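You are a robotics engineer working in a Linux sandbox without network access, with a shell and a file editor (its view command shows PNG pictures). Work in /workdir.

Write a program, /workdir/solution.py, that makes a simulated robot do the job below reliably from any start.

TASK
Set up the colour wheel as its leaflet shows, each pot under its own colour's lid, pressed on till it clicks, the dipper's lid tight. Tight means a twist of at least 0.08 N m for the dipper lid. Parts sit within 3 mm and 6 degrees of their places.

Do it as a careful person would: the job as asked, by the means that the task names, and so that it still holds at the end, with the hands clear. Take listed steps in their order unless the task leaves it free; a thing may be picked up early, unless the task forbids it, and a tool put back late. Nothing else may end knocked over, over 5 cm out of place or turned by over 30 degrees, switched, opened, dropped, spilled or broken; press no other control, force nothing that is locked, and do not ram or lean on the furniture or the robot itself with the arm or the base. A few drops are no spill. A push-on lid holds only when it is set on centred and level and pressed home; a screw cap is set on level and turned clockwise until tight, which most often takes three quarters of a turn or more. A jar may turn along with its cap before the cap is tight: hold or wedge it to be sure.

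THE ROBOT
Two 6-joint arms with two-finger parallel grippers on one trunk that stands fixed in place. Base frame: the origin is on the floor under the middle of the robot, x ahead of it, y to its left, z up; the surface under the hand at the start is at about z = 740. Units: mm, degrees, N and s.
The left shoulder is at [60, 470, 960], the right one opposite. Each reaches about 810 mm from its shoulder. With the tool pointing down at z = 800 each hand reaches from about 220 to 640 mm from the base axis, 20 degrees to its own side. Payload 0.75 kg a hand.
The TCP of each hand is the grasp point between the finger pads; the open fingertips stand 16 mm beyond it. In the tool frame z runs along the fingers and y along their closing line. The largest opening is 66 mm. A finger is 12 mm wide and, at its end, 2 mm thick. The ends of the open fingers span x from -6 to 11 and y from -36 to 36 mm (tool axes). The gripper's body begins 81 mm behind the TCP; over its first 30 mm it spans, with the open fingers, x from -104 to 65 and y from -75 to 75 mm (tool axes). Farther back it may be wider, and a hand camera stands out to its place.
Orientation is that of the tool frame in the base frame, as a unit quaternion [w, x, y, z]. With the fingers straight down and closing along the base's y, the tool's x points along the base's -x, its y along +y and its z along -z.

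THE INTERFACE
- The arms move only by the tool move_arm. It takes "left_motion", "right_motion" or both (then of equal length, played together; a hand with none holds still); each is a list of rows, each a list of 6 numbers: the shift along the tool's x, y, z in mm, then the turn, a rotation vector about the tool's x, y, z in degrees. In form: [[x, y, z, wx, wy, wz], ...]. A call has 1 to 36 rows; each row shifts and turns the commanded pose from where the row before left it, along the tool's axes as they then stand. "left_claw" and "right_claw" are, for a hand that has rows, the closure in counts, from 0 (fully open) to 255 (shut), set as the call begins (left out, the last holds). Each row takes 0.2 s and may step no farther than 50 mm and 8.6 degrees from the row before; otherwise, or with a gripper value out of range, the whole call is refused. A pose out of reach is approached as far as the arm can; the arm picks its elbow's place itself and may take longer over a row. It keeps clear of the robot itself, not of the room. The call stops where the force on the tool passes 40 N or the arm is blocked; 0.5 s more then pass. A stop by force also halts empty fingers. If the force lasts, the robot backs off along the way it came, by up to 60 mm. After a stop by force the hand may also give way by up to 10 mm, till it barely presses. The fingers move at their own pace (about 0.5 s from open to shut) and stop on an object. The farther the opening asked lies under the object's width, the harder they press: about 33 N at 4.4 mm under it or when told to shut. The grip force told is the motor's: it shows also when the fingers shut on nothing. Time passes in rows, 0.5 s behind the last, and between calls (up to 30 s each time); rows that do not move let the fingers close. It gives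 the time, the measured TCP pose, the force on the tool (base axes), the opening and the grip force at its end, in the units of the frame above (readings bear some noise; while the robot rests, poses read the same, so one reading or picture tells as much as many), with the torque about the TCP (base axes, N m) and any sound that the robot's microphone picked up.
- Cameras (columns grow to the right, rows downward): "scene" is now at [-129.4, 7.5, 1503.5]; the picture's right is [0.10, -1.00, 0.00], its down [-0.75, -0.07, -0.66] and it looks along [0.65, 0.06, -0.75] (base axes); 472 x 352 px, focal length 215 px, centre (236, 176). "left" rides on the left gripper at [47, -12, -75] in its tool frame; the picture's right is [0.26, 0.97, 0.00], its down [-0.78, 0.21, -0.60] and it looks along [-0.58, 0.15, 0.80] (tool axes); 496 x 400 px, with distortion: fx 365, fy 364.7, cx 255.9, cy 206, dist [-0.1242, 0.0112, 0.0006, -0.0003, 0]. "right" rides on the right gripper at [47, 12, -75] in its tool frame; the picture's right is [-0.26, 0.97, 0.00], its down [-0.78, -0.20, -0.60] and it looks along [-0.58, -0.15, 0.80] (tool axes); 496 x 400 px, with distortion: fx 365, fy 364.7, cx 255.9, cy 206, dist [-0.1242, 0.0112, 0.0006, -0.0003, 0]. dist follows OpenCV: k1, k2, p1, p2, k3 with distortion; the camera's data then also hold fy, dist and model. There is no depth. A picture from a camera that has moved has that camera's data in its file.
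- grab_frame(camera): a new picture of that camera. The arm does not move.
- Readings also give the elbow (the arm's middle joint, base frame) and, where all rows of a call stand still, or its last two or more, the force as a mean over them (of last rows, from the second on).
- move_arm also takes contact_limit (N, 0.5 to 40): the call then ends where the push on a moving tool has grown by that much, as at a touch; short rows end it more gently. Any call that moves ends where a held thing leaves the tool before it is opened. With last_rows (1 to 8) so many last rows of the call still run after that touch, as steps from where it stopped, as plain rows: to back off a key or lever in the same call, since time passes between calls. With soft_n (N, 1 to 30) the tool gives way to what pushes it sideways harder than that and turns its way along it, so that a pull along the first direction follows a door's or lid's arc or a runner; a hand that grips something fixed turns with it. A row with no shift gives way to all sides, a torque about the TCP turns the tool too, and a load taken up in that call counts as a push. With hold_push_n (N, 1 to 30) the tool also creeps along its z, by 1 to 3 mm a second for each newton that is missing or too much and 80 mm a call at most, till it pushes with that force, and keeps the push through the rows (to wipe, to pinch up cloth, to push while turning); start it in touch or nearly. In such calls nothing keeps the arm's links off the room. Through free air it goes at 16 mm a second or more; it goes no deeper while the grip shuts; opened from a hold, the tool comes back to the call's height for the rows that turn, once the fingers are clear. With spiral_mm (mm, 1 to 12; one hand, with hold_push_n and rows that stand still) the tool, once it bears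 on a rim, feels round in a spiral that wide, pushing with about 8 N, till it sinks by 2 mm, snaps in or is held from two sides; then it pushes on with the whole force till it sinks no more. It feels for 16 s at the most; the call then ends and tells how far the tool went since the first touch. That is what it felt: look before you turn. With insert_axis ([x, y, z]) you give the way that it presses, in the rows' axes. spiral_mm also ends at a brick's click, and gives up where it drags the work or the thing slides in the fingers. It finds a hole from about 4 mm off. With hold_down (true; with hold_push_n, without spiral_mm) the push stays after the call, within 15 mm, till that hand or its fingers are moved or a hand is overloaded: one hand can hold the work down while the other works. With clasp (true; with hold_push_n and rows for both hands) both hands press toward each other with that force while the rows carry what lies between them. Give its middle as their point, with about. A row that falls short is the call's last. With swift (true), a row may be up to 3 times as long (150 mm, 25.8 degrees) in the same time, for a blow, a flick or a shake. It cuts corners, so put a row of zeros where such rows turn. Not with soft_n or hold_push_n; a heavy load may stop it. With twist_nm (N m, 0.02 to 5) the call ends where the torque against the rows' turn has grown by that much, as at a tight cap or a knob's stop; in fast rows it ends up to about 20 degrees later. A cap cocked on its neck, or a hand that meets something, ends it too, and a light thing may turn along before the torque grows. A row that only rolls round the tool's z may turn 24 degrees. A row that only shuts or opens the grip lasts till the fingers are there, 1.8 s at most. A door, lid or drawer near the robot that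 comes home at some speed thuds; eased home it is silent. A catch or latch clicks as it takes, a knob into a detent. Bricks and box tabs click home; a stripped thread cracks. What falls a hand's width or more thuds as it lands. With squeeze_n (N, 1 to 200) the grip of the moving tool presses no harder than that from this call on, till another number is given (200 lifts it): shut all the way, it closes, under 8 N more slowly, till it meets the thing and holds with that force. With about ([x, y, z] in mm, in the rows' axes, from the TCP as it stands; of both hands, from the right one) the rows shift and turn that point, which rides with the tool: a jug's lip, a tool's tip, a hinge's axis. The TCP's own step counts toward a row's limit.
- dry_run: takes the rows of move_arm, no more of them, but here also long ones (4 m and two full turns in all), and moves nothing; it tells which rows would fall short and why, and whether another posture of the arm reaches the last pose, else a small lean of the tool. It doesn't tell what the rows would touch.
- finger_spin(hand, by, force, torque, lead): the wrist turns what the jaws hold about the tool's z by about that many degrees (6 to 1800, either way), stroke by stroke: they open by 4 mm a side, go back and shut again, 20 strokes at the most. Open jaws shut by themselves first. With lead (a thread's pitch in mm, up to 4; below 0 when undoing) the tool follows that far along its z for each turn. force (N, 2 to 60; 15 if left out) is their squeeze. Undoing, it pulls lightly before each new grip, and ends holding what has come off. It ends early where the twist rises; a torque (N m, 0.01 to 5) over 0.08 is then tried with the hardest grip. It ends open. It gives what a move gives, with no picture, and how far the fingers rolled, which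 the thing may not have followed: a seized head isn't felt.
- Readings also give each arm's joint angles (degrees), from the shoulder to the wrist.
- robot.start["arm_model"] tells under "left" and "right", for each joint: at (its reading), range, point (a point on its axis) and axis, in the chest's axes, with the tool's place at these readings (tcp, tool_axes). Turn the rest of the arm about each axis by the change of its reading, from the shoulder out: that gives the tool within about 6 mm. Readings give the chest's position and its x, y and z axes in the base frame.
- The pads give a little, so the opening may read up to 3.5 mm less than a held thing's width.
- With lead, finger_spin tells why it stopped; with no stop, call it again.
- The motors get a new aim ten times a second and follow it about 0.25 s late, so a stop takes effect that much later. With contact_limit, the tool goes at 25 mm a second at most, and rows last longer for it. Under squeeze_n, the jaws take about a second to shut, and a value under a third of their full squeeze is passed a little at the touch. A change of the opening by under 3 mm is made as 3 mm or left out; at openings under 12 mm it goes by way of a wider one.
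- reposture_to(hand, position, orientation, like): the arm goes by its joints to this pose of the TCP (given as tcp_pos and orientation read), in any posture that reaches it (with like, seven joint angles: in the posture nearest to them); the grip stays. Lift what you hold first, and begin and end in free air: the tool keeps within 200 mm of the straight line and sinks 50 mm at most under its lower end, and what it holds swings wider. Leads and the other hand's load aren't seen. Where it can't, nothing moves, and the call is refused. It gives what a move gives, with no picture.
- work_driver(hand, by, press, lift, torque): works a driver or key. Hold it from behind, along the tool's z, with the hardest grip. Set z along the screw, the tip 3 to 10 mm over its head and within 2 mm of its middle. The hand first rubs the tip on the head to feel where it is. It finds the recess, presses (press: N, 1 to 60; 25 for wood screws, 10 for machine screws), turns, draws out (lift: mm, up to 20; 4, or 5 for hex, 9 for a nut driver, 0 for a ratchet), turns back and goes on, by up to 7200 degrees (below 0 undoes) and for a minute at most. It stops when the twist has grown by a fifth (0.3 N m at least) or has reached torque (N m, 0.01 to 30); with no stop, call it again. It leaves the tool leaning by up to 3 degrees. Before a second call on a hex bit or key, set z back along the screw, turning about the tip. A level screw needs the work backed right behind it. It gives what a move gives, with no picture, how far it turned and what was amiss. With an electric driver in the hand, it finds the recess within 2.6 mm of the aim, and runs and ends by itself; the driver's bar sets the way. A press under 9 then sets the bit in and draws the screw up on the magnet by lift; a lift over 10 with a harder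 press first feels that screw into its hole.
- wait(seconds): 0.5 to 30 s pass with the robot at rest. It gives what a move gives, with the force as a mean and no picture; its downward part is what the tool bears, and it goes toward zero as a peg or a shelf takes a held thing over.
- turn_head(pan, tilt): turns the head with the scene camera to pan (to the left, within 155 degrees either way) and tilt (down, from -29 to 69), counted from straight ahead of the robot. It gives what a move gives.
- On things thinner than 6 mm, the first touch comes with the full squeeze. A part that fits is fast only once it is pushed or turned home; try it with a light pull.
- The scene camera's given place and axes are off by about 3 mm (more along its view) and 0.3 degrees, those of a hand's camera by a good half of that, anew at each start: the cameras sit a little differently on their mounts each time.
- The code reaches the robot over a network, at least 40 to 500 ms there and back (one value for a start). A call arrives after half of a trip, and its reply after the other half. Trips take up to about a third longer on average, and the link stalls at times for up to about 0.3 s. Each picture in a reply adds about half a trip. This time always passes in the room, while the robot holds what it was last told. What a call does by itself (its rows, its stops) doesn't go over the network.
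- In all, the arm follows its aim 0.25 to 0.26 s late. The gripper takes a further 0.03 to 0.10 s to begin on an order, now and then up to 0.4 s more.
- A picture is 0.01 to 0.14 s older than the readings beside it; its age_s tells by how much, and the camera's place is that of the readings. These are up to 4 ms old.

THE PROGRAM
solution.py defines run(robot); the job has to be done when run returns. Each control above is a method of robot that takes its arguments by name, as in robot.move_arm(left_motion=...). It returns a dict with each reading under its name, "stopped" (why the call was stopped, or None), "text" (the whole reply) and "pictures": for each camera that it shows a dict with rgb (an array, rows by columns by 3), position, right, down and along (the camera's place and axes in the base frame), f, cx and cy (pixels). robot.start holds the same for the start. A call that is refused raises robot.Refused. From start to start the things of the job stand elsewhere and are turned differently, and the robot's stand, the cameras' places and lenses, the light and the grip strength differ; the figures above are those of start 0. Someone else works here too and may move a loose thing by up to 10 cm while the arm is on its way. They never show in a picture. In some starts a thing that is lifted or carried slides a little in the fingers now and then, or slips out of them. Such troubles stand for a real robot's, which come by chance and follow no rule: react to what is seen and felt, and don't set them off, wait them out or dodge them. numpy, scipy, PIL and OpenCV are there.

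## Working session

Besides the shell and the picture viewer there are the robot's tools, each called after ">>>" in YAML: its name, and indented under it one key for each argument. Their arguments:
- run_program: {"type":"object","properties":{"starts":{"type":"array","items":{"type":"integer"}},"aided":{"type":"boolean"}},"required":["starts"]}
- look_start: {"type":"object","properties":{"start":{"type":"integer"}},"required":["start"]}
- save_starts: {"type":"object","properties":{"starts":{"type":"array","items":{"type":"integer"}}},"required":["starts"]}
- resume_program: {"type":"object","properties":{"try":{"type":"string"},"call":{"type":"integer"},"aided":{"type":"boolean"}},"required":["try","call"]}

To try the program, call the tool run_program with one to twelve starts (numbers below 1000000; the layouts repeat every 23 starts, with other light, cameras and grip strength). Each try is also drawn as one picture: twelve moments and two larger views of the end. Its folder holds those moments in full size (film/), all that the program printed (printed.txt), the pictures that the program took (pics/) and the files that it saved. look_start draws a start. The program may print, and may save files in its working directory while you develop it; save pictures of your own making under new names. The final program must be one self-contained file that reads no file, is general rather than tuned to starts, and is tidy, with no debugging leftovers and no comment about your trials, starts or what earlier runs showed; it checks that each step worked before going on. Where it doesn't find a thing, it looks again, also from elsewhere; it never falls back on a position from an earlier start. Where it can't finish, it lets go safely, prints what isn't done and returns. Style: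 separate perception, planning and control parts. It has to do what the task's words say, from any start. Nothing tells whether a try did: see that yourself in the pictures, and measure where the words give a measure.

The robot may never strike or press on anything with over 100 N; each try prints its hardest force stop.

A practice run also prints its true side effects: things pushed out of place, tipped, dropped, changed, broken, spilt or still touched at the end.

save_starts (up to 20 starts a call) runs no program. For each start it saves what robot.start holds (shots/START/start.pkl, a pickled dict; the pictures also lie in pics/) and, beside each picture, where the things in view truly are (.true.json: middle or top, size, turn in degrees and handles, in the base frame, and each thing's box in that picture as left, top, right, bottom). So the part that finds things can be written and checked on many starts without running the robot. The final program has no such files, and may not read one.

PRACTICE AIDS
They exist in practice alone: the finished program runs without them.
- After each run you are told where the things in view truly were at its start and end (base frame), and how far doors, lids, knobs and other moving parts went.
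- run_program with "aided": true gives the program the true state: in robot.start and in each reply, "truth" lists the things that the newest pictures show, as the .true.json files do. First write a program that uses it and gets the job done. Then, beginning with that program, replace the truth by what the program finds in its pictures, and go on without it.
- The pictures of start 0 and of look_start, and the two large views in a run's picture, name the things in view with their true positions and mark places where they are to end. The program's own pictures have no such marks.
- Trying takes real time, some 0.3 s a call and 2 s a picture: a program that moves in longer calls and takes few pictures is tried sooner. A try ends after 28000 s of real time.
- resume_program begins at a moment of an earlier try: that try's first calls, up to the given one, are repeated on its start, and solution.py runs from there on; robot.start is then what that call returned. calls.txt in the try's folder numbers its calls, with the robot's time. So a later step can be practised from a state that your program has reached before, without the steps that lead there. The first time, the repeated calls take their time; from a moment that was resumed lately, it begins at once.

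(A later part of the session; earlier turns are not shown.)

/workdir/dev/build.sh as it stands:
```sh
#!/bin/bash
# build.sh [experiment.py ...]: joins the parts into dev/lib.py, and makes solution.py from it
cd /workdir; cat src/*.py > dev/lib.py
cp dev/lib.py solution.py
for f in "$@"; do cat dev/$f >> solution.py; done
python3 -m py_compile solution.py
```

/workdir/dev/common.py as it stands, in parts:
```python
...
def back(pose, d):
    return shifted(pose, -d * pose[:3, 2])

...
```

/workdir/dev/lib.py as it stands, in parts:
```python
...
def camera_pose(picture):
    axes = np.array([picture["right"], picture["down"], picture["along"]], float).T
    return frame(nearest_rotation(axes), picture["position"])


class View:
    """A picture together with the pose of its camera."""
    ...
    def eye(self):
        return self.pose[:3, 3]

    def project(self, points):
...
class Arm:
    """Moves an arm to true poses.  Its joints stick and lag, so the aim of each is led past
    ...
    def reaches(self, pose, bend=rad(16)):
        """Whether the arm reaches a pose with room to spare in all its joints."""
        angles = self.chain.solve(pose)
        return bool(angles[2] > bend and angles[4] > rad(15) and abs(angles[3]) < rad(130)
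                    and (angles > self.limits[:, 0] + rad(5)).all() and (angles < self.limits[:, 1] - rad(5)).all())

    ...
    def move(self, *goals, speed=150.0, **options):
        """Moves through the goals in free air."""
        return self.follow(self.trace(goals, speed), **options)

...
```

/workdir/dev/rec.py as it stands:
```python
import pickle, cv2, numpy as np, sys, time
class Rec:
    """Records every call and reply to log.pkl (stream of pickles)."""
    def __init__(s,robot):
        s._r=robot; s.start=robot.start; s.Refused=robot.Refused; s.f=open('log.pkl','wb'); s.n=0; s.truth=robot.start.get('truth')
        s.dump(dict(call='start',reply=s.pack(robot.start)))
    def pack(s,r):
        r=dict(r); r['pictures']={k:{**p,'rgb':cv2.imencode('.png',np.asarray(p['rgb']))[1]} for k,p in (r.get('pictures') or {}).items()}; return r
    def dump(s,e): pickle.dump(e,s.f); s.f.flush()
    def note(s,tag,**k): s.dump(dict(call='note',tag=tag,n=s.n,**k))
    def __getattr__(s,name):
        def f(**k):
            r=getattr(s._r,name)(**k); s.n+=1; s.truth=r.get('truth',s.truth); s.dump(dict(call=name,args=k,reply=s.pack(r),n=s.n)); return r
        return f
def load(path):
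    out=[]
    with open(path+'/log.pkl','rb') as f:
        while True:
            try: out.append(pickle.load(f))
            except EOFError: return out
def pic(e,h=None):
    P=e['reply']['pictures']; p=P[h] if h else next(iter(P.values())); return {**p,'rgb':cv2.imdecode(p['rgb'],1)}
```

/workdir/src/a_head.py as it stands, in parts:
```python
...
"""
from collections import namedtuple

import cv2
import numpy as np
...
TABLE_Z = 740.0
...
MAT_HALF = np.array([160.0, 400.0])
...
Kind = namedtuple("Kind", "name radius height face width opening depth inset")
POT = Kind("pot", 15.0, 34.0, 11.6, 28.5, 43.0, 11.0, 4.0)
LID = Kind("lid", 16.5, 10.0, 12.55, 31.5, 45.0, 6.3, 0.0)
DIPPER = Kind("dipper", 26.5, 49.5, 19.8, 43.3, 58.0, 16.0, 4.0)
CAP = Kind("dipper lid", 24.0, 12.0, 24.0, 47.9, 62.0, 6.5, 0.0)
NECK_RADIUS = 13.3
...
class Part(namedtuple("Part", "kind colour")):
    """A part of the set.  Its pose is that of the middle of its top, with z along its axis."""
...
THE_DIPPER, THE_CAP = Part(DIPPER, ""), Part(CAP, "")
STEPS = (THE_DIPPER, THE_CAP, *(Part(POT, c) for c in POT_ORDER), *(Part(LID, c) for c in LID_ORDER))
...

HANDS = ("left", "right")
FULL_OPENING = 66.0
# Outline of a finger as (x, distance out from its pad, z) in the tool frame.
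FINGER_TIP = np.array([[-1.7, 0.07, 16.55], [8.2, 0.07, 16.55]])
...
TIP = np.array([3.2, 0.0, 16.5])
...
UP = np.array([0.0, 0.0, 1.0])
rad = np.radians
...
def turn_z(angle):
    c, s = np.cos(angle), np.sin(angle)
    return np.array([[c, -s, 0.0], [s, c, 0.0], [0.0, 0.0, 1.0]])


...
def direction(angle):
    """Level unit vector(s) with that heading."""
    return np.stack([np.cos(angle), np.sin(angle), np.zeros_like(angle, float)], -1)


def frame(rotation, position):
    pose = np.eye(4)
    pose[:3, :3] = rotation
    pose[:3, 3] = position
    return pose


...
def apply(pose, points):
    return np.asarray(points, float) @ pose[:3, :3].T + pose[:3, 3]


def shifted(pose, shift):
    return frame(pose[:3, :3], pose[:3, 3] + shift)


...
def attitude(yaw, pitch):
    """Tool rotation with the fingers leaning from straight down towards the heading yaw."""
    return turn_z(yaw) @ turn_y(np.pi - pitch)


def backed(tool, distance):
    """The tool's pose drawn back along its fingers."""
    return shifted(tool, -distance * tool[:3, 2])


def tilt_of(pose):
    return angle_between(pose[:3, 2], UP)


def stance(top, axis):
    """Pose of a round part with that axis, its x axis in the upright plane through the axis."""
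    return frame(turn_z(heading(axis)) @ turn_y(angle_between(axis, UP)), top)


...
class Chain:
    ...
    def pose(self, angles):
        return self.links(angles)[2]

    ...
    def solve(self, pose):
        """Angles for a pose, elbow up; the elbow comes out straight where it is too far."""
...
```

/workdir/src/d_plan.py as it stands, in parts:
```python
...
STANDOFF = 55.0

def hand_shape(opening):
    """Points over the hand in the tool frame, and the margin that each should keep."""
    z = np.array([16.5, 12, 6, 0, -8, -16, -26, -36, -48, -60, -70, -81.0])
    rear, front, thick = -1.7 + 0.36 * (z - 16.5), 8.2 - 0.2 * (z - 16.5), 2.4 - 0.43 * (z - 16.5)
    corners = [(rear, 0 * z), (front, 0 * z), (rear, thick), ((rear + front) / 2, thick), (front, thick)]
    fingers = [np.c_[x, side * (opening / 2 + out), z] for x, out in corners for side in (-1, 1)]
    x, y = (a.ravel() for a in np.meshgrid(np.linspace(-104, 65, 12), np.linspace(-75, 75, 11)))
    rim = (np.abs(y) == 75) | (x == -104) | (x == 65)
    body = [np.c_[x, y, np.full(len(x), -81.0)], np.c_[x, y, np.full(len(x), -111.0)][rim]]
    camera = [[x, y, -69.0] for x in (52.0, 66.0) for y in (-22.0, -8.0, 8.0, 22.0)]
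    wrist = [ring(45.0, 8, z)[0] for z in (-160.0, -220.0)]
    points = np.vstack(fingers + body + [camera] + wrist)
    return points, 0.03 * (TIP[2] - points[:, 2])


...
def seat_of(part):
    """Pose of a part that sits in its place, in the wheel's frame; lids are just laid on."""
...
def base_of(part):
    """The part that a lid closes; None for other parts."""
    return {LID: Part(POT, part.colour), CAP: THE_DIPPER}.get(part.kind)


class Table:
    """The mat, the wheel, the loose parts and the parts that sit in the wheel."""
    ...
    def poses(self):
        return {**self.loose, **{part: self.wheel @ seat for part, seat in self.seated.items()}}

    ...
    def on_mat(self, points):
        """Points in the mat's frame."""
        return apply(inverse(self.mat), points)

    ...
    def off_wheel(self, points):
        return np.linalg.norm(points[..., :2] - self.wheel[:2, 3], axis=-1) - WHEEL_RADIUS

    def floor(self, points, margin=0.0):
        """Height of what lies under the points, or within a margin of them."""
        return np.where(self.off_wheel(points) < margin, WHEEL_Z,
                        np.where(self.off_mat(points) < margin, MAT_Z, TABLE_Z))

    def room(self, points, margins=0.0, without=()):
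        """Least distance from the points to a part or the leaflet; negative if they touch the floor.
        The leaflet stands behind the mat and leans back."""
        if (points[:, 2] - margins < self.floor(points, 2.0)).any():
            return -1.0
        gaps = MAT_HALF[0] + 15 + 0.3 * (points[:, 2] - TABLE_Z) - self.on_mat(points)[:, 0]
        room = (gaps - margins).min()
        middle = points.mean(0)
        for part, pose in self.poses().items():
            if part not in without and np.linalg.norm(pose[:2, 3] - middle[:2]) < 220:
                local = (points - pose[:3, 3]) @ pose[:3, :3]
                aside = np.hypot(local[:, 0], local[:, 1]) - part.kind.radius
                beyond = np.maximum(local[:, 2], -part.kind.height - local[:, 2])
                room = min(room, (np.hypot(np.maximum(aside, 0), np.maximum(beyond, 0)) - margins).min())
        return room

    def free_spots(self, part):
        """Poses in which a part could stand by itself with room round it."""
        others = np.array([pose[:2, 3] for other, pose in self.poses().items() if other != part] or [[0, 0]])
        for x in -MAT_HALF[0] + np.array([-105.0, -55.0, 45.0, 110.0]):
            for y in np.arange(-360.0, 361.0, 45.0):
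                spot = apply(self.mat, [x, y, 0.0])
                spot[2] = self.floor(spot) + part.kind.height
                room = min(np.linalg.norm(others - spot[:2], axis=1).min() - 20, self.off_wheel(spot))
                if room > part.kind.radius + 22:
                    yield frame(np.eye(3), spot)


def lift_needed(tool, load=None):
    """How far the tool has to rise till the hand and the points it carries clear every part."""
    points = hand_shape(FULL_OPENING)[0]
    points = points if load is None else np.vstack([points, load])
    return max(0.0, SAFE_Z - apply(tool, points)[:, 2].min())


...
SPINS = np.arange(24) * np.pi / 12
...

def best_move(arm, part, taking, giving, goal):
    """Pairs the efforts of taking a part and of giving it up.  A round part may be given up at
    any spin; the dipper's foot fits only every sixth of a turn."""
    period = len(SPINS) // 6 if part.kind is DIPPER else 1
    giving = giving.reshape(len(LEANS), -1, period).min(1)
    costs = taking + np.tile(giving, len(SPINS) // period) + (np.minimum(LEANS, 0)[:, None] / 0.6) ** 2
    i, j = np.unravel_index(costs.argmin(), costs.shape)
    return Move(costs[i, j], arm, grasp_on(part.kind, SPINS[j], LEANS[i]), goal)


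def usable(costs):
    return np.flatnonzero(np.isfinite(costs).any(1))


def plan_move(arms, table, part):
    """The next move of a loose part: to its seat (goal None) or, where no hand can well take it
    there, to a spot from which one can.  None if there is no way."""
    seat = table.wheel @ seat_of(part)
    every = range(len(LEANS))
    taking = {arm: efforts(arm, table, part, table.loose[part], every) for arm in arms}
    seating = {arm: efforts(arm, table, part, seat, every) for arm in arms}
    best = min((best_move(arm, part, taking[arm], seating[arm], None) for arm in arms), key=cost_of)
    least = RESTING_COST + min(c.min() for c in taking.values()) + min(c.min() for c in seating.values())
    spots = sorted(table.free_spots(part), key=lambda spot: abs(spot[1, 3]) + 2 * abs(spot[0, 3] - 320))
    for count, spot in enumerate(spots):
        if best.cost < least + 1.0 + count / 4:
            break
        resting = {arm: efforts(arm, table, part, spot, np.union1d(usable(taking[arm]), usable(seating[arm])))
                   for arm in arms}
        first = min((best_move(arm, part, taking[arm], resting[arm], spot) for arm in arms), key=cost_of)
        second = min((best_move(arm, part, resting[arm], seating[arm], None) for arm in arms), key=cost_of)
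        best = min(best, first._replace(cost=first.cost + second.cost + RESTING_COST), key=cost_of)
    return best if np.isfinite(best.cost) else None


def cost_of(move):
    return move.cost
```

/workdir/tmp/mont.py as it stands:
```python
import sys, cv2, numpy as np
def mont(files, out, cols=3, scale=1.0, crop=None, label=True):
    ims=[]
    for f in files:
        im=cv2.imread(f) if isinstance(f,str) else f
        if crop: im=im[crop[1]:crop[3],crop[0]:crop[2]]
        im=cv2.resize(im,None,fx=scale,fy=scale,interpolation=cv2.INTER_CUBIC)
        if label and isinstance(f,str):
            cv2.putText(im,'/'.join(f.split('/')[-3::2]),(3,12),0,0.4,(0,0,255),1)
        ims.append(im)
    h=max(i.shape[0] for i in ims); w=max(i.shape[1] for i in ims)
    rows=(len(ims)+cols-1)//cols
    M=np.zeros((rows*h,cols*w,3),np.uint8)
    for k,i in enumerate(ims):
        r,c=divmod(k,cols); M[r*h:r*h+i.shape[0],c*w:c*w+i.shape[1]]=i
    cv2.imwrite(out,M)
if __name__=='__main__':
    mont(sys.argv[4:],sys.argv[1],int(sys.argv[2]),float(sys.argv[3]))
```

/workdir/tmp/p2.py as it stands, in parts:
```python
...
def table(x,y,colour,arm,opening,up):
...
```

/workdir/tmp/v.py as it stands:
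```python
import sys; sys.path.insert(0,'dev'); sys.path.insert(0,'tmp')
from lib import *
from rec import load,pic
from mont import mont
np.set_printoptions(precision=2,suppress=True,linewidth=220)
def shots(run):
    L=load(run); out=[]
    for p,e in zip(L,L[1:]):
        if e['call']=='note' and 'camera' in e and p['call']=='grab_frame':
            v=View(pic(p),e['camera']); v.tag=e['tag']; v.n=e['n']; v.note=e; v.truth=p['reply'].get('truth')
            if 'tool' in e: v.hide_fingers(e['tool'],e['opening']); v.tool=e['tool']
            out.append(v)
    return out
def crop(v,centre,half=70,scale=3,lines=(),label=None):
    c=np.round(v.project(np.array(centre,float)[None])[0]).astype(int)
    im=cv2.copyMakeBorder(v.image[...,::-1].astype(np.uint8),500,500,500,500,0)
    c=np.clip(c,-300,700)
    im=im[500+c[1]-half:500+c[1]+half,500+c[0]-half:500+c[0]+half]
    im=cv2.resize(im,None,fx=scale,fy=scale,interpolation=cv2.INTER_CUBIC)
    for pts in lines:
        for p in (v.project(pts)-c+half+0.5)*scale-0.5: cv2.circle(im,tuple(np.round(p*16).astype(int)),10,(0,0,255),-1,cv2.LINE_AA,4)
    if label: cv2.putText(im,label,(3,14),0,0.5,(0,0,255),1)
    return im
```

```bash
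cd /workdir && python3 - <<'EOF'
s=open('src/a_head.py').read()
s=s.replace('28.5, 43.0, 11.0, 4.0','28.5, 40.0, 10.5, 4.0').replace('31.5, 45.0, 6.3','31.5, 43.0, 6.3').replace('43.3, 58.0','43.3, 57.0').replace('47.9, 62.0','47.9, 61.0')
open('src/a_head.py','w').write(s)
s=open('src/d_plan.py').read()
old=s[s.index('SPINS = '):s.index('def best_move')]
new='''SPINS = rad(np.arange(0, 360, 10))
LEANS = rad([-50, -40, -30, -20, -10, 0, 8, 16, 22, 27, 31, 35, 40])
RESTING_COST = 4.0
MOST_DROP = 6.0

Move = namedtuple("Move", "cost arm grasp goal")


def grasp_on(kind, spin, lean):
    """Pose of the tool in a part's frame."""
    rotation = attitude(spin, lean)
    return frame(rotation, -kind.depth * UP - rotation @ (TIP - kind.inset * UP))


def strain(arm, tool):
    """How awkward a pose is for the arm's joints; inf if it is out of reach."""
    if not arm.reaches(tool):
        return np.inf
    _, _, bend, twist, wrist, roll = np.degrees(arm.chain.solve(tool))
    pitch = np.degrees(np.arccos(min(1.0, -tool[2, 2])))
    return ((max(0.0, 45 - bend) / 16) ** 2 + (max(0.0, 30 - wrist) / 10) ** 2
            + (max(0.0, pitch - 15) / 18) ** 2 + (twist / 60) ** 2 + (roll / 120) ** 2)


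def room_round(table, part, tool):
    """The room that the open hand has round a part, in this pose and on its way in."""
    points, margins = hand_shape(part.kind.opening)
    points = np.vstack([apply(backed(tool, distance), points) for distance in (0.0, 15.0)])
    return table.room(points, np.r_[margins, margins], (part, base_of(part)))


def effort(arm, table, part, tool):
    """How awkward it is to have the open hand round a part in this pose; inf if it can't be."""
    cost = strain(arm, tool)
    if not np.isfinite(cost) or not arm.reaches(backed(tool, STANDOFF)):
        return np.inf
    room = room_round(table, part, tool)
    return cost + (max(0.0, 8 - room) / 2.5) ** 2 if room > 1.0 else np.inf


def efforts(arm, table, part, pose, leans):
    """The effort of the better grasps on a part that stands so, by lean and spin.  The jaws
    close level, so a tilted part leaves only two spins."""
    costs = np.full((len(LEANS), len(SPINS)), np.inf)
    spins = [j for j in range(0, len(SPINS), len(SPINS) // 2 if tilt_of(pose) > rad(8) else 1)
             if pose[:3, :3] @ direction(SPINS[j] + np.pi / 2) @ direction(arm.side * 0.6 - np.pi / 2) < 0.6]
    for i in leans:
        tools = {j: pose @ grasp_on(part.kind, SPINS[j], LEANS[i]) for j in spins}
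        for least, j in sorted((strain(arm, tool), j) for j, tool in tools.items()):
            if least < costs[i].min() + (3.0 if part.kind is DIPPER else 0.0):
                costs[i, j] = effort(arm, table, part, tools[j])
    return costs


'''
s=s.replace(old,new)
s=s.replace('''    seat = table.wheel @ seat_of(part)
''','''    seat = shifted(table.wheel @ seat_of(part), (0.0 if base_of(part) else MOST_DROP) * UP)
''')
s=s.replace('''def hand_shape(opening):''','''@lru_cache(maxsize=None)
def hand_shape(opening):''')
s=s.replace('''    spins = [j for j in range(0, len(SPINS), len(SPINS) // 2 if tilt_of(pose) > rad(8) else 1)
             if pose[:3, :3] @ direction(SPINS[j] + np.pi / 2) @ direction(arm.side * 0.6 - np.pi / 2) < 0.6]
''','''    spins = range(0, len(SPINS), len(SPINS) // 2 if tilt_of(pose) > rad(8) else 1)
''')
open('src/d_plan.py','w').write(s)
s=open('src/a_head.py').read()
s=s.replace('from collections import namedtuple\n','from collections import namedtuple\nfrom functools import lru_cache\n')
open('src/a_head.py','w').write(s)
EOF
cat >> tmp/v.py <<'EOF'
def part_named(name):
    if name=='water dipper': return THE_DIPPER
    if name=='dipper lid': return THE_CAP
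    w=name.split()
    if name.endswith('paint pot'): return Part(POT,w[0])
    if name.endswith('pot lid'): return Part(LID,w[0])
def true_pose(e):
    p=part_named(e['name']); t=rad(e['tilt']); ax=np.array([-np.sin(t),0,np.cos(t)])
    c=np.array(e['centre'],float)
    if t<0.05: return frame(turn_z(rad(e['yaw'])),[c[0],c[1],e['foot_top_z'][0]+p.kind.height])
    return stance(c+ax*p.kind.height/2,ax)
def layout(s):
    import json
    T={}
    for c in ('scene','left','right'):
        for e in json.load(open('shots/%d/pics/000_%s.true.json'%(s,c)))['things']: T[e['name']]=e
    w=T['colour wheel disc']
    t=Table(frame(np.eye(3),[550,w['centre'][1],752]),frame(turn_z(rad(w['yaw'])),[*w['centre'][:2],769]))
    for n,e in T.items():
        if part_named(n): t.loose[part_named(n)]=true_pose(e)
    return t
EOF
cat > tmp/p3.py <<'EOF'
from v import *
import pickle, time, json, sys
class R: pass
r=R(); r.start=pickle.load(open('shots/0/start.pkl','rb'))
arms=[Arm(r,h) for h in HANDS]
for s in map(int,sys.argv[1:]):
    t=layout(s); t0=time.time(); out=[]
    for p in STEPS:
        if p in t.loose:
            txt=''
            for k in range(3):
                m=plan_move(arms,t,p)
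                if m is None: txt+='NONE %s %d'%(t.loose[p][:2,3].round(),np.degrees(tilt_of(t.loose[p]))); break
                lean=np.degrees(np.arccos(-m.grasp[2,2]))
                txt+='%s%d:%.0f'%(m.arm.hand[0].upper(),lean,m.cost)
                if m.goal is None: break
                txt+='>'; t.loose[p]=m.goal
            out.append(txt); del t.loose[p]
        else: out.append('-')
        t.seated[p]=seat_of(p)
    print(s,t.wheel[:2,3],'%.0fs'%(time.time()-t0),' '.join(out),flush=True)
EOF
dev/build.sh && (python3 tmp/p3.py 0 1 2 3 4 5 6 7 8 9 10 > tmp/o1.txt & python3 tmp/p3.py 11 12 13 14 15 16 17 18 19 20 21 22 > tmp/o2.txt; wait; cat tmp/o1.txt tmp/o2.txt)
```

```text
0 [510.  60.] 5s L15:0 - L35:4 L8:0 L15:0 L22:2 L27:4 L22:2 L15:1 L8:0 - - R8:4>L15:0 R15:4>L8:0 NONE [385. -81.] 35 R27:1 R15:1 R22:2
1 [510.  10.] 3s L22:0 - L8:0 L15:0 L27:1 R15:0 L0:5>R22:1 L31:8 L22:1 L8:0 - - R0:5>L22:1 R15:4>L15:0 R22:2 R27:1 R8:0 R15:0
2 [510.  60.] 2s L15:0 - L27:2 L8:0 L15:0 L22:1 L27:3 L22:2 L15:1 L0:0 - - L27:2 R31:7>L8:0 L8:0 R22:1 R15:1 R22:1
3 [510. -40.] 2s L31:2 - L27:1 L15:1 L31:3 L0:4>R8:0 R27:1 L0:7>R27:3 L27:3 L15:1 - - L40:5 R35:6 R15:0 R27:1 R8:0 R8:0
4 [510. -40.] 3s L31:2 - L31:2 L15:1 L31:3 L0:4>R8:0 L0:4>R15:0 L0:7>R27:3 L40:12 L15:1 - - L31:2 R27:2 L22:0 R15:0 R0:0 R8:0
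5 [510.  10.] 3s L22:1 - L31:3 L8:0 L22:1 L0:4>R15:0 L0:5>R22:1 L31:8 L22:2 L8:0 - - L40:5 R22:5>L15:0 R22:2 R15:0 R8:0 R15:1
6 [ 510. -140.] 4s L8:4>R8:0 - R35:4 R22:1 R22:1 L0:4>R15:0 R35:4 L0:4>R15:0 L0:4>R15:0 R15:0 - - R15:1 R15:0 R0:0 R0:0 R0:0 R9:0
7 [515. -40.] 5s L31:3 - L27:1 L22:1 L31:3 R8:0 L0:4>R22:0 R31:5 L27:3 L15:1 - - R31:5 R27:2 NONE [ 390. -202.] 32 R22:0 R8:0 R8:1
8 [510. -90.] 6s L15:4>R8:0 - L31:2 L27:3 L15:4>R0:0 L0:4>R8:0 R35:4 L0:4>R22:0 R31:3 R40:11 - - R22:2 R22:0 R8:0 R8:0 NONE [ 382. -440.] 26 R0:0
9 [520. -36.] 6s L27:3 - L22:1 L22:0 NONE [660.  31.] 0 NONE [336. 124.] 90 NONE [348. 330.] 90 L0:10>R31:6 L40:14 L15:1 - R27:4 R35:6 R27:3 L22:0 R15:0 R0:0 -
10 [510. -90.] 3s L40:5 - L31:2 L27:3 L15:4>R0:0 L0:4>R8:0 L0:4>R15:0 R22:1 L0:5>R22:1 R27:2 - - R22:2 R22:0 R8:1 R22:1 R9:0 R0:0
11 [510. -40.] 4s L31:2 - L31:2 L15:1 NONE [653. -22.] 0 L0:4>R8:0 L0:4>R15:0 R27:3 L27:3 L40:12 - - R31:4 R27:2 R15:0 R22:1 R8:0 R0:1
12 [ 518. -140.] 4s L0:4>R8:0 - R22:1 R15:0 L22:5>R0:0 L0:4>R15:0 R22:1 R22:0 L8:4>R22:0 R15:1 - - R15:2 R15:0 R8:0 R22:0 R9:0 R8:0
13 [510. -40.] 4s L27:3 - L35:3 L40:12 L31:3 R35:4 L0:4>R15:0 L0:7>R27:3 NONE [317. 379.] 90 L15:1 - - R31:5 R27:2 R15:1 R15:0 R8:0 R0:1
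14 [510.  60.] 3s L15:0 - L27:2 L8:0 L15:0 L40:14 L27:3 L22:2 L15:1 L8:0 - - R8:4>L15:0 R22:4>L8:0 L27:2 R31:2 R15:1 R22:1
15 [510.  10.] 3s L22:0 - L15:0 L15:0 L27:1 L0:4>R15:0 R40:5 L31:9 L22:1 L15:0 - - R0:5>L22:1 R15:4>L15:0 R22:2 R15:0 R8:0 R15:1
16 [510.  60.] 2s L15:0 - L31:3 L0:0 L15:0 L22:2 L27:3 L22:2 L15:0 L8:0 - - L15:0 R15:4>L8:0 R35:5 R27:1 R15:1 R22:2
17 [510. -40.] 5s L27:2 - L27:2 L15:1 L31:3 L0:4>R8:0 L0:4>R15:0 R35:6 L27:3 L15:1 - - R31:5 NONE [664. -70.] 0 R15:0 R27:1 R8:0 R8:0
18 [510. -40.] 3s L27:2 - L22:0 L15:1 L31:2 L0:4>R8:0 L0:4>R15:0 R27:2 L27:3 L22:0 - - L27:2 R27:2 R15:1 R15:0 R8:0 R8:0
19 [518. -24.] 3s L27:1 - L22:0 L15:0 L27:2 L0:4>R15:0 R35:3 L0:11>R31:7 L27:2 L15:0 - - R0:6>L27:2 R31:4 R22:2 R27:1 R8:0 R8:0
20 [ 510. -140.] 5s L8:4>R8:0 - R31:3 R35:5 NONE [662. -29.] 0 R22:0 L40:16>R15:0 R22:1 L0:4>R15:0 R15:0 - - R15:1 R15:0 R0:0 R15:0 R9:0 R8:0
21 [517.  40.] 8s L15:0 - L27:1 L8:0 NONE [669.  68.] 0 L27:4 L31:6 L27:4 L15:1 NONE [342. 351.] 90 - - L22:0 R40:9>L8:0 L8:0 R22:0 R15:0 NONE [ 390. -220.] 35
22 [ 510. -140.] 5s L31:7>R8:0 - R35:4 R15:0 L22:4>R0:0 L8:4>R15:0 L0:4>R8:0 R15:0 L40:16>R22:0 L35:5 - - R15:0 R15:0 R15:2 R15:0 R8:0 R0:0
```

```bash
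cd /workdir && ls runs/014_start20/film | head -20; cat > tmp/e4.py <<'EOF'
from v import *
ims=[]
for v in [v for v in shots('runs/014_start20') if v.tag=='survey']:
    if v.eye[0]<400:
        im=v.image[...,::-1].astype(np.uint8).copy()
        for x,c in ((220,(0,0,255)),(180,(0,255,0))):
            for p in v.project(np.c_[np.full(60,x),np.linspace(-700,500,60),np.full(60,740.)]): cv2.circle(im,tuple(np.round(p).astype(int)),1,c,-1)
        ims.append(im)
import glob
f=sorted(glob.glob('runs/014_start20/film/*'))
ims.append(cv2.resize(cv2.imread(f[8]),(496,400)))
mont(ims,'tmp/a.png',cols=3)
EOF
python3 tmp/e4.py
```

```text
00_0s.png
01_13s.png
02_32s.png
03_46s.png
04_58s.png
05_70s.png
06_81s.png
07_94s.png
08_105s.png
09_118s.png
10_139s.png
11_154s.png
```

View /workdir/tmp/a.png

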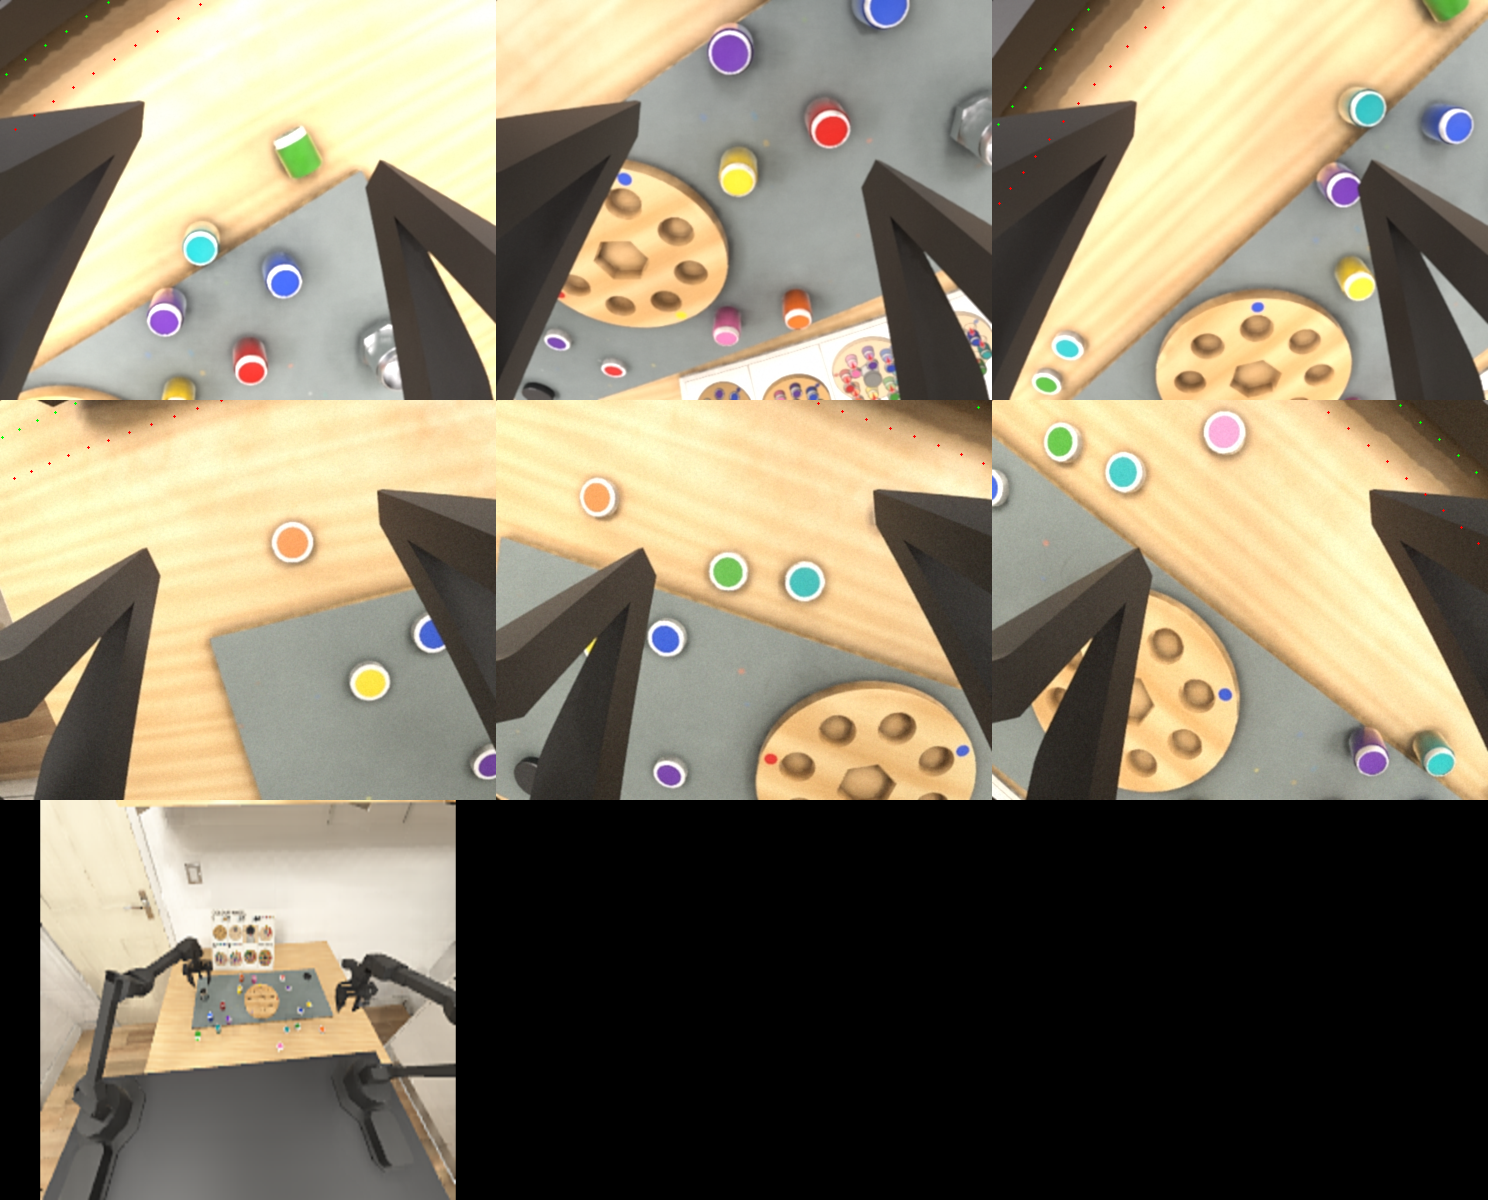

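```bash
cd /workdir && cat > tmp/e5.py <<'EOF'
from v import *
import pickle
V=[v for v in shots('runs/014_start20') if v.tag=='survey' and v.eye[0]<400]
v=V[2]; print(v.eye)
im=cv2.resize(np.clip(v.image[:130,:200,::-1]*2.5,0,255).astype(np.uint8),None,fx=4,fy=4,interpolation=cv2.INTER_CUBIC)
for (x,z,c) in ((160,740,(0,255,0)),(160,875,(0,0,255)),(150,740,(255,255,0))):
    for p in v.project(np.c_[np.full(200,x),np.linspace(-700,500,200),np.full(200,z)]): cv2.circle(im,tuple(np.round(p*4+1.5).astype(int)),1,c,-1)
ims=[im]
for s in (20,3):
    st=pickle.load(open('shots/%d/start.pkl'%s,'rb')); p=st['pictures']['scene']; v=View(p,camera_pose(p))
    im=cv2.resize(v.image[180:310,130:330,::-1].astype(np.uint8),None,fx=4,fy=4,interpolation=cv2.INTER_CUBIC)
    for (x,z,c) in ((160,875,(0,0,255)),):
        for p in v.project(np.c_[np.full(100,x),np.linspace(-500,500,100),np.full(100,z)]): cv2.circle(im,tuple(np.round((p-[130,180])*4+1.5).astype(int)),1,c,-1)
    ims.append(im)
print(st['arm_model']['left']['point'], st['chest position'])
mont(ims,'tmp/a.png',cols=2)
EOF
python3 tmp/e5.py
```

```text
[ 279.64   51.34 1045.43]
[[60.0, 470.0, -48.0], [60.0, 470.0, 0.0], [60.0, 470.0, 0.0], [153.4, 348.9, 264.8], [275.3, 190.7, 253.1], [336.3, 111.7, 247.3], [335.0, 113.7, 142.6]] [-0.1, -0.1, 960.1]
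```

View /workdir/tmp/a.png

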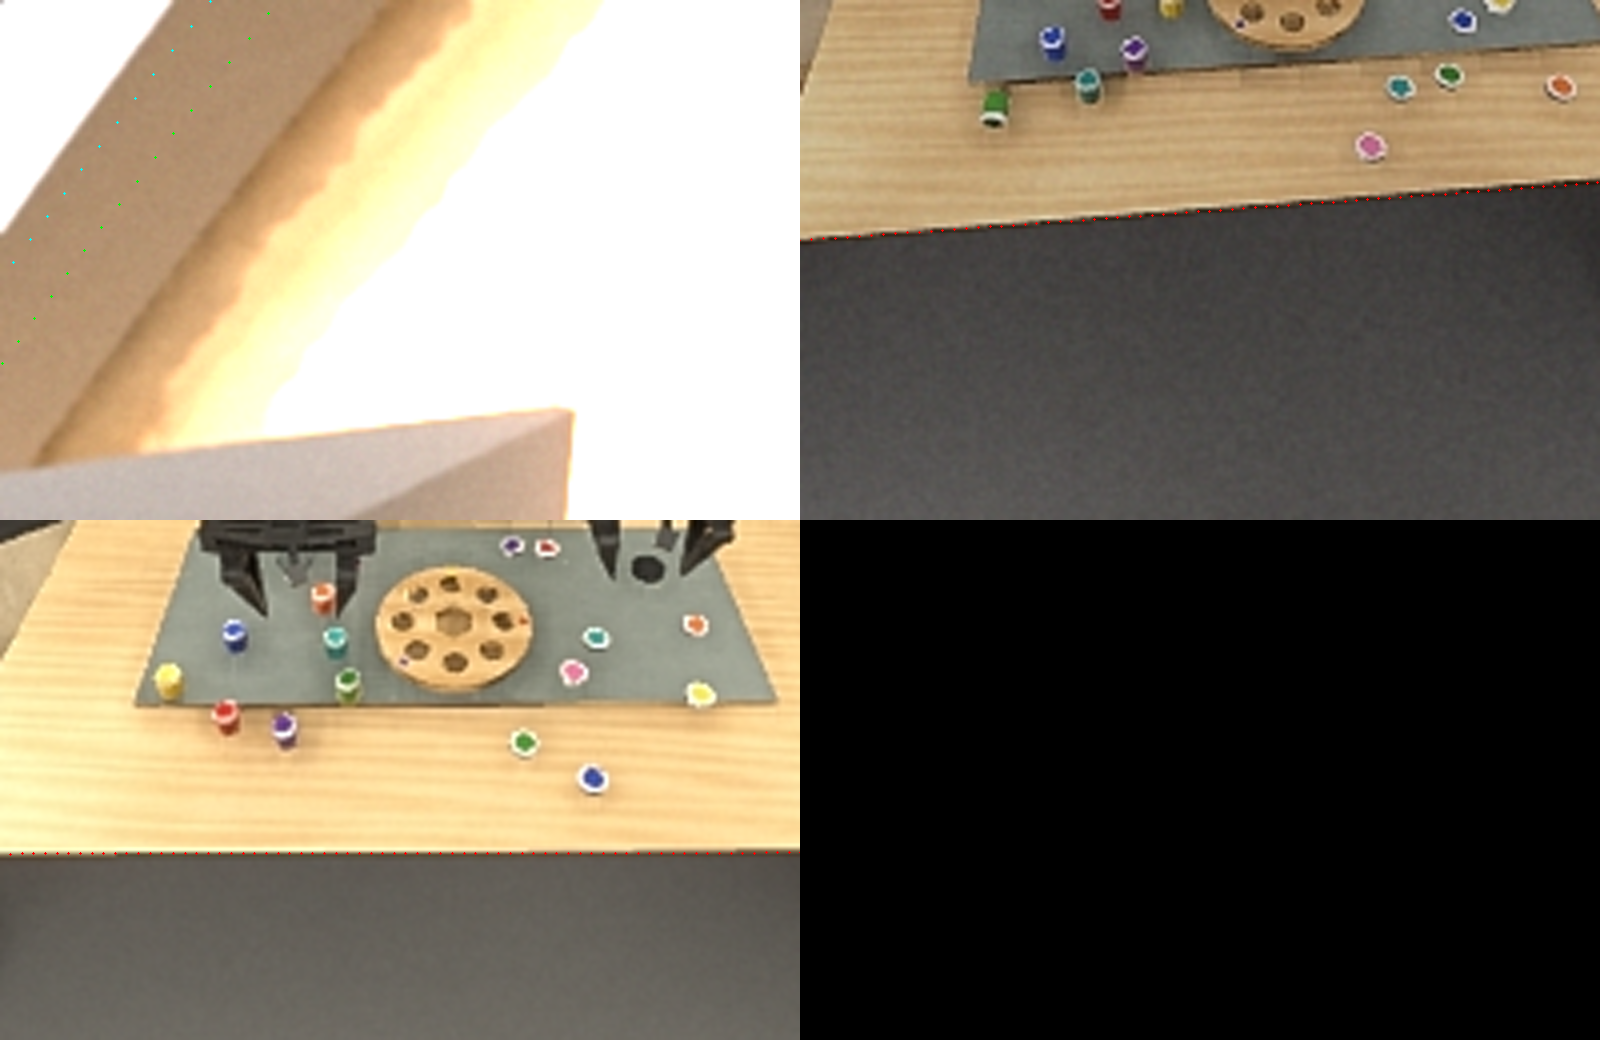

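```bash
cd /workdir && python3 - <<'EOF'
s=open('src/a_head.py').read()
s=s.replace('''HANDS = ("left", "right")
''','''HANDS = ("left", "right")
STAND_FRONT, STAND_TOP = 182.0, 832.0
''').replace('31.5, 43.0, 6.3','31.5, 43.0, 6.5')
open('src/a_head.py','w').write(s)
s=open('src/d_plan.py').read()
s=s.replace('''        """Least distance from the points to a part or the leaflet; negative if they touch the floor.
        The leaflet stands behind the mat and leans back."""
        if (points[:, 2] - margins < self.floor(points, 2.0)).any():
            return -1.0
        gaps = MAT_HALF[0] + 15 + 0.3 * (points[:, 2] - TABLE_Z) - self.on_mat(points)[:, 0]
        room = (gaps - margins).min()
''','''        """Least distance from the points to a part, the robot's stand or the leaflet, which leans
        back behind the mat; negative if they dig into what lies under them."""
        if (points[:, 2] + 2 - 2 * margins < self.floor(points)).any():
            return -1.0
        leaflet = MAT_HALF[0] + 15 + 0.3 * (points[:, 2] - TABLE_Z) - self.on_mat(points)[:, 0]
        stand = np.maximum(points[:, 0] - STAND_FRONT, points[:, 2] - STAND_TOP) - 2 * margins
        room = (np.minimum(leaflet, stand) - margins).min()
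''')
s=s.replace('''    return frame(rotation, -kind.depth * UP - rotation @ (TIP - kind.inset * UP))''',
'''    return frame(rotation, -kind.depth * UP - rotation @ (TIP + [4 * np.sin(lean), 0.0, -kind.inset]))''')
s=s.replace('LEANS = rad([-50, -40, -30, -20, -10, 0, 8, 16, 22, 27, 31, 35, 40])','LEANS = rad([-46, -38, -25, -12, 0, 8, 16, 22, 27, 31, 35, 40, 45, 50, 55])')
old=s[s.index('def usable'):]
new='''def usable(costs):
    return np.flatnonzero(np.isfinite(costs).any(1))


def cheapest(moves):
    return min(moves, key=lambda move: move.cost, default=NO_MOVE)


def plan_move(arms, table, part, direct=True):
    """The next move of a loose part: to its seat (goal None) or, where no hand can well take it
    there, to a spot from which one can.  Its cost is that of the whole way; inf if there is none."""
    seat = shifted(table.wheel @ seat_of(part), (0.0 if base_of(part) else MOST_DROP) * UP)
    taking = {arm: efforts(arm, table, part, table.loose[part], range(len(LEANS))) for arm in arms}
    seating = {arm: efforts(arm, table, part, seat, np.flatnonzero(LEANS > rad(-15))) for arm in arms}
    best = cheapest(best_move(arm, part, taking[arm], seating[arm], None) for arm in arms if direct)
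    least = RESTING_COST + min(c.min() for c in taking.values()) + min(c.min() for c in seating.values())
    for count, spot in enumerate(table.free_spots(part) if np.isfinite(least) else ()):
        if best.cost < least + 1.0 + count / 4:
            break
        resting = {arm: efforts(arm, table, part, spot, np.union1d(usable(taking[arm]), usable(seating[arm])))
                   for arm in arms}
        first = cheapest(best_move(arm, part, taking[arm], resting[arm], spot) for arm in arms)
        second = cheapest(best_move(arm, part, resting[arm], seating[arm], None) for arm in arms)
        best = cheapest([best, first._replace(cost=first.cost + second.cost + RESTING_COST)])
    if tilt_of(table.loose[part]) > rad(60) and min(c.min() for c in taking.values()) > 8.0:
        shift = plan_lying_move(arms, table, part)
        return shift if np.isfinite(shift.cost) else best
    return best


def plan_lying_move(arms, table, part):
    """A move that lays a lying part down again where a hand can slant onto its top to stand it up."""
    def slanting(pose):
        return min(efforts(arm, table, part, pose, [1]).min() for arm in arms)

    goals = [stance(spot[:3, 3] + (part.kind.radius - part.kind.height) * UP, -direction(yaw))
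             for spot in table.free_spots(part) for yaw in rad([-60, -30, 0, 30, 60])]
    goals = sorted(((slanting(goal), k, goal) for k, goal in enumerate(goals)))[:12]
    grasps = [grasp_on(part.kind, spin, lean) for spin, sense in ((0.0, 1), (np.pi, -1))
              for lean in sense * rad([-90, -75, -60])]
    return cheapest(Move(later + effort(arm, table, part, table.loose[part] @ grasp)
                         + effort(arm, table, part, goal @ grasp), arm, grasp, goal)
                    for later, _, goal in goals for arm in arms for grasp in grasps)


def shut_in(arms, table, part):
    """Whether a part that can be taken now will be hard to take once those before it are seated."""
    def ease(state):
        return min(efforts(arm, state, part, table.loose[part], range(len(LEANS))).min() for arm in arms)

    later = Table(table.mat, table.wheel)
    later.seated = {other: seat_of(other) for other in STEPS[:STEPS.index(part)]}
    later.loose = {other: pose for other, pose in table.loose.items() if other not in later.seated}
    return table.off_wheel(table.loose[part][:3, 3]) < 150 and ease(later) > ease(table) + 3.0
'''
s=s.replace(old,new)
s=s.replace('''Move = namedtuple("Move", "cost arm grasp goal")
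''','''Move = namedtuple("Move", "cost arm grasp goal")
NO_MOVE = Move(np.inf, None, None, None)
''')
old=s[s.index('    def free_spots'):s.index('def lift_needed')]
new='''    def free_spots(self, part):
        """Poses in which a part could stand with room round it, those between the arms first."""
        others = np.array([pose[:2, 3] for other, pose in self.poses().items() if other != part] or [[0, 0]])
        spots = []
        for x in -MAT_HALF[0] + np.array([-100.0, -50.0, 45.0, 100.0, 160.0]):
            for y in np.arange(-360.0, 361.0, 40.0):
                spot = apply(self.mat, [x, y, 0.0])
                spot[2] = self.floor(spot) + part.kind.height
                room = min(np.linalg.norm(others - spot[:2], axis=1).min() - 20, self.off_wheel(spot))
                if room > part.kind.radius + 20:
                    spots.append(frame(np.eye(3), spot))
        return sorted(spots, key=lambda spot: abs(spot[1, 3]) + 2 * abs(spot[0, 3] - 330))


'''
s=s.replace(old,new)
open('src/d_plan.py','w').write(s)
EOF
cat > tmp/p3.py <<'EOF'
from v import *
import pickle, time, json, sys
class R: pass
r=R(); r.start=pickle.load(open('shots/0/start.pkl','rb'))
arms=[Arm(r,h) for h in HANDS]
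def say(m):
    return '%s%d:%.0f'%(m.arm.hand[0].upper(),np.degrees(np.arccos(-m.grasp[2,2])),m.cost)
for s in map(int,sys.argv[1:]):
    t=layout(s); t0=time.time(); out=[]
    for p in STEPS:
        if p in t.loose and shut_in(arms,t,p):
            m=plan_move(arms,t,p,False)
            if m.arm: out.append('[early %s %s]'%(p,say(m))); t.loose[p]=m.goal
            else: out.append('[early NONE %s]'%str(p))
    for p in STEPS:
        if p in t.loose:
            txt=''
            for k in range(4):
                m=plan_move(arms,t,p)
                if m.arm is None: txt+='NONE %s %d'%(t.loose[p][:2,3].round(),np.degrees(tilt_of(t.loose[p]))); break
                txt+=say(m)
                if m.goal is None: break
                txt+='>'; t.loose[p]=m.goal
            out.append(txt); del t.loose[p]
        else: out.append('-')
        t.seated[p]=seat_of(p)
    print(s,t.wheel[:2,3],'%.0fs'%(time.time()-t0),' '.join(out),flush=True)
EOF
dev/build.sh && (python3 tmp/p3.py 0 1 2 3 4 5 6 7 8 9 10 > tmp/o1.txt & python3 tmp/p3.py 11 12 13 14 15 16 17 18 19 20 21 22 > tmp/o2.txt; wait; cat tmp/o1.txt tmp/o2.txt)
```

```text
0 [510.  60.] 4s L15:0 - L35:4 L8:0 L15:0 L22:2 L27:4 L22:2 L15:1 L8:0 - - R0:4>L15:0 R15:4>L8:0 R40:3 R27:2 R15:1 R22:2
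1 [510.  10.] 4s L22:0 - L8:0 L15:0 L27:1 R15:0 L0:5>R22:1 L31:6 L22:1 L8:0 - - R0:5>L22:1 R15:4>L15:0 R22:2 R27:1 R8:0 R15:0
2 [510.  60.] 4s L15:0 - L27:2 L8:0 L15:0 L22:2 L27:3 L22:2 L15:1 L0:0 - - L27:2 R31:7>L8:0 L8:0 R22:1 R15:1 R22:1
3 [510. -40.] 4s L31:2 - L27:2 L15:1 L31:3 L0:4>R8:0 R27:1 L0:6>R27:2 L27:3 L15:1 - - R31:5 R35:4 R15:0 R27:1 R8:0 R8:0
4 [510. -40.] 4s L31:2 - L31:2 L15:1 L31:3 L0:4>R8:0 L0:4>R22:0 L0:6>R27:2 L45:inf L15:1 - - L35:3 R27:2 L22:0 R15:0 R0:0 R8:0
5 [510.  10.] 4s L22:1 - L31:3 L8:1 L22:1 L0:4>R15:0 L0:5>R22:1 L31:6 L22:2 L8:0 - - L40:5 R22:5>L15:0 R22:2 R15:0 R8:0 R15:1
6 [ 510. -140.] 5s L8:4>R8:0 - R35:4 R22:1 R22:1 L8:4>R15:0 L8:4>R8:0 L8:4>R15:0 L8:4>R15:0 R15:0 - - R15:1 R15:0 R8:0 R0:0 R0:0 R11:0
7 [515. -40.] 3s L31:3 - L27:1 L22:1 L31:3 R8:0 L0:4>R22:0 R31:4 L31:3 L15:1 - - R31:5 R27:2 R22:1 R22:0 R8:0 R8:1
8 [510. -90.] 6s L15:4>R15:0 - L31:2 L27:3 L15:4>R0:0 L0:4>R8:0 R35:4 L0:4>R22:0 R31:2 R45:14>R15:1 - - R22:2 R22:0 R8:0 R8:0 R24:5>R15:0 R0:0
9 [520. -36.] 5s L31:3 - L22:1 L22:0 L45:inf L45:inf L45:inf L0:8>R31:4 L45:25>L31:3 L15:1 - R27:4 R35:6 R27:3 L22:0 R15:0 R0:0 -
10 [510. -90.] 4s L40:5 - L31:3 L27:3 L15:4>R0:0 L0:4>R8:0 L0:4>R15:0 R22:1 L0:5>R22:1 R27:2 - - R22:2 R22:0 R8:1 R27:1 R0:0 R0:0
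11 [510. -40.] 5s L31:2 - L31:2 L15:2 L45:inf L0:4>R8:0 L0:4>R22:0 R27:3 L31:3 L45:15>L15:1 - - R31:5 R27:2 R15:0 R22:1 R8:0 R0:1
12 [ 518. -140.] 5s L8:4>R8:0 - R22:1 R15:0 L22:5>R0:0 L8:4>R15:0 R22:1 R22:0 L8:4>R22:0 R15:1 - - R15:2 R15:0 R8:0 R22:0 R11:0 R8:0
13 [510. -40.] 6s L27:3 - L35:3 L45:20>R22:1 L31:3 R35:4 L0:4>R22:0 L0:6>R27:2 L45:inf L15:1 - - R31:5 R27:2 R15:1 R15:0 R8:0 R0:1
14 [510.  60.] 6s L15:0 - L27:2 L8:0 L15:0 L45:23>L22:2 L27:3 L22:2 L15:1 L8:0 - - R0:4>L15:0 R15:5>L8:0 L27:2 R31:2 R15:1 R22:1
15 [510.  10.] 4s L22:0 - L15:0 L15:0 L27:1 L0:4>R15:0 R40:5 L31:7 L22:1 L15:0 - - R0:5>L22:1 R15:4>L15:0 R22:2 R15:0 R8:0 R15:1
16 [510.  60.] 4s L15:0 - L31:3 L0:0 L15:0 L22:2 L27:3 L22:2 L15:0 L8:0 - - L15:0 R15:4>L8:0 R35:5 R27:1 R15:1 R22:2
17 [510. -40.] 4s L27:2 - L31:2 L15:1 L31:3 L0:4>R8:0 L0:4>R22:0 R35:6 L31:3 L15:1 - - R31:5 L45:inf R15:0 R27:1 R8:0 R8:0
18 [510. -40.] 4s L27:3 - L22:1 L22:1 L31:3 L0:4>R8:0 L0:4>R22:0 R27:2 L27:3 L15:0 - - L27:2 R27:2 R15:1 R15:0 R8:0 R8:0
19 [518. -24.] 4s L27:2 - L22:0 L15:0 L27:2 L0:4>R15:0 R35:3 L0:9>R31:5 L27:2 L15:0 - - R0:6>L27:2 R31:3 R22:2 R27:2 R8:0 R8:0
20 [ 510. -140.] 6s L8:4>R8:0 - R31:3 R35:5 L45:inf R22:0 L45:22>R22:1 R22:1 L8:4>R15:0 R15:0 - - R15:1 R15:0 R0:0 R15:0 R11:0 R8:0
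21 [517.  40.] 5s [early orange pot L54:19] L15:0 - L27:1 L8:0 R15:0 L27:3 L0:7>R31:3 L27:4 L15:1 L45:inf - - L22:0 R45:11>L8:0 L8:0 R22:0 R15:0 R22:1
22 [ 510. -140.] 5s L31:7>R8:0 - R35:4 R15:0 L22:4>R0:0 L8:4>R15:0 L8:4>R8:0 R15:0 L45:17>R22:1 L8:4>R15:0 - - R15:0 R15:0 R22:2 R15:0 R8:0 R0:0
```

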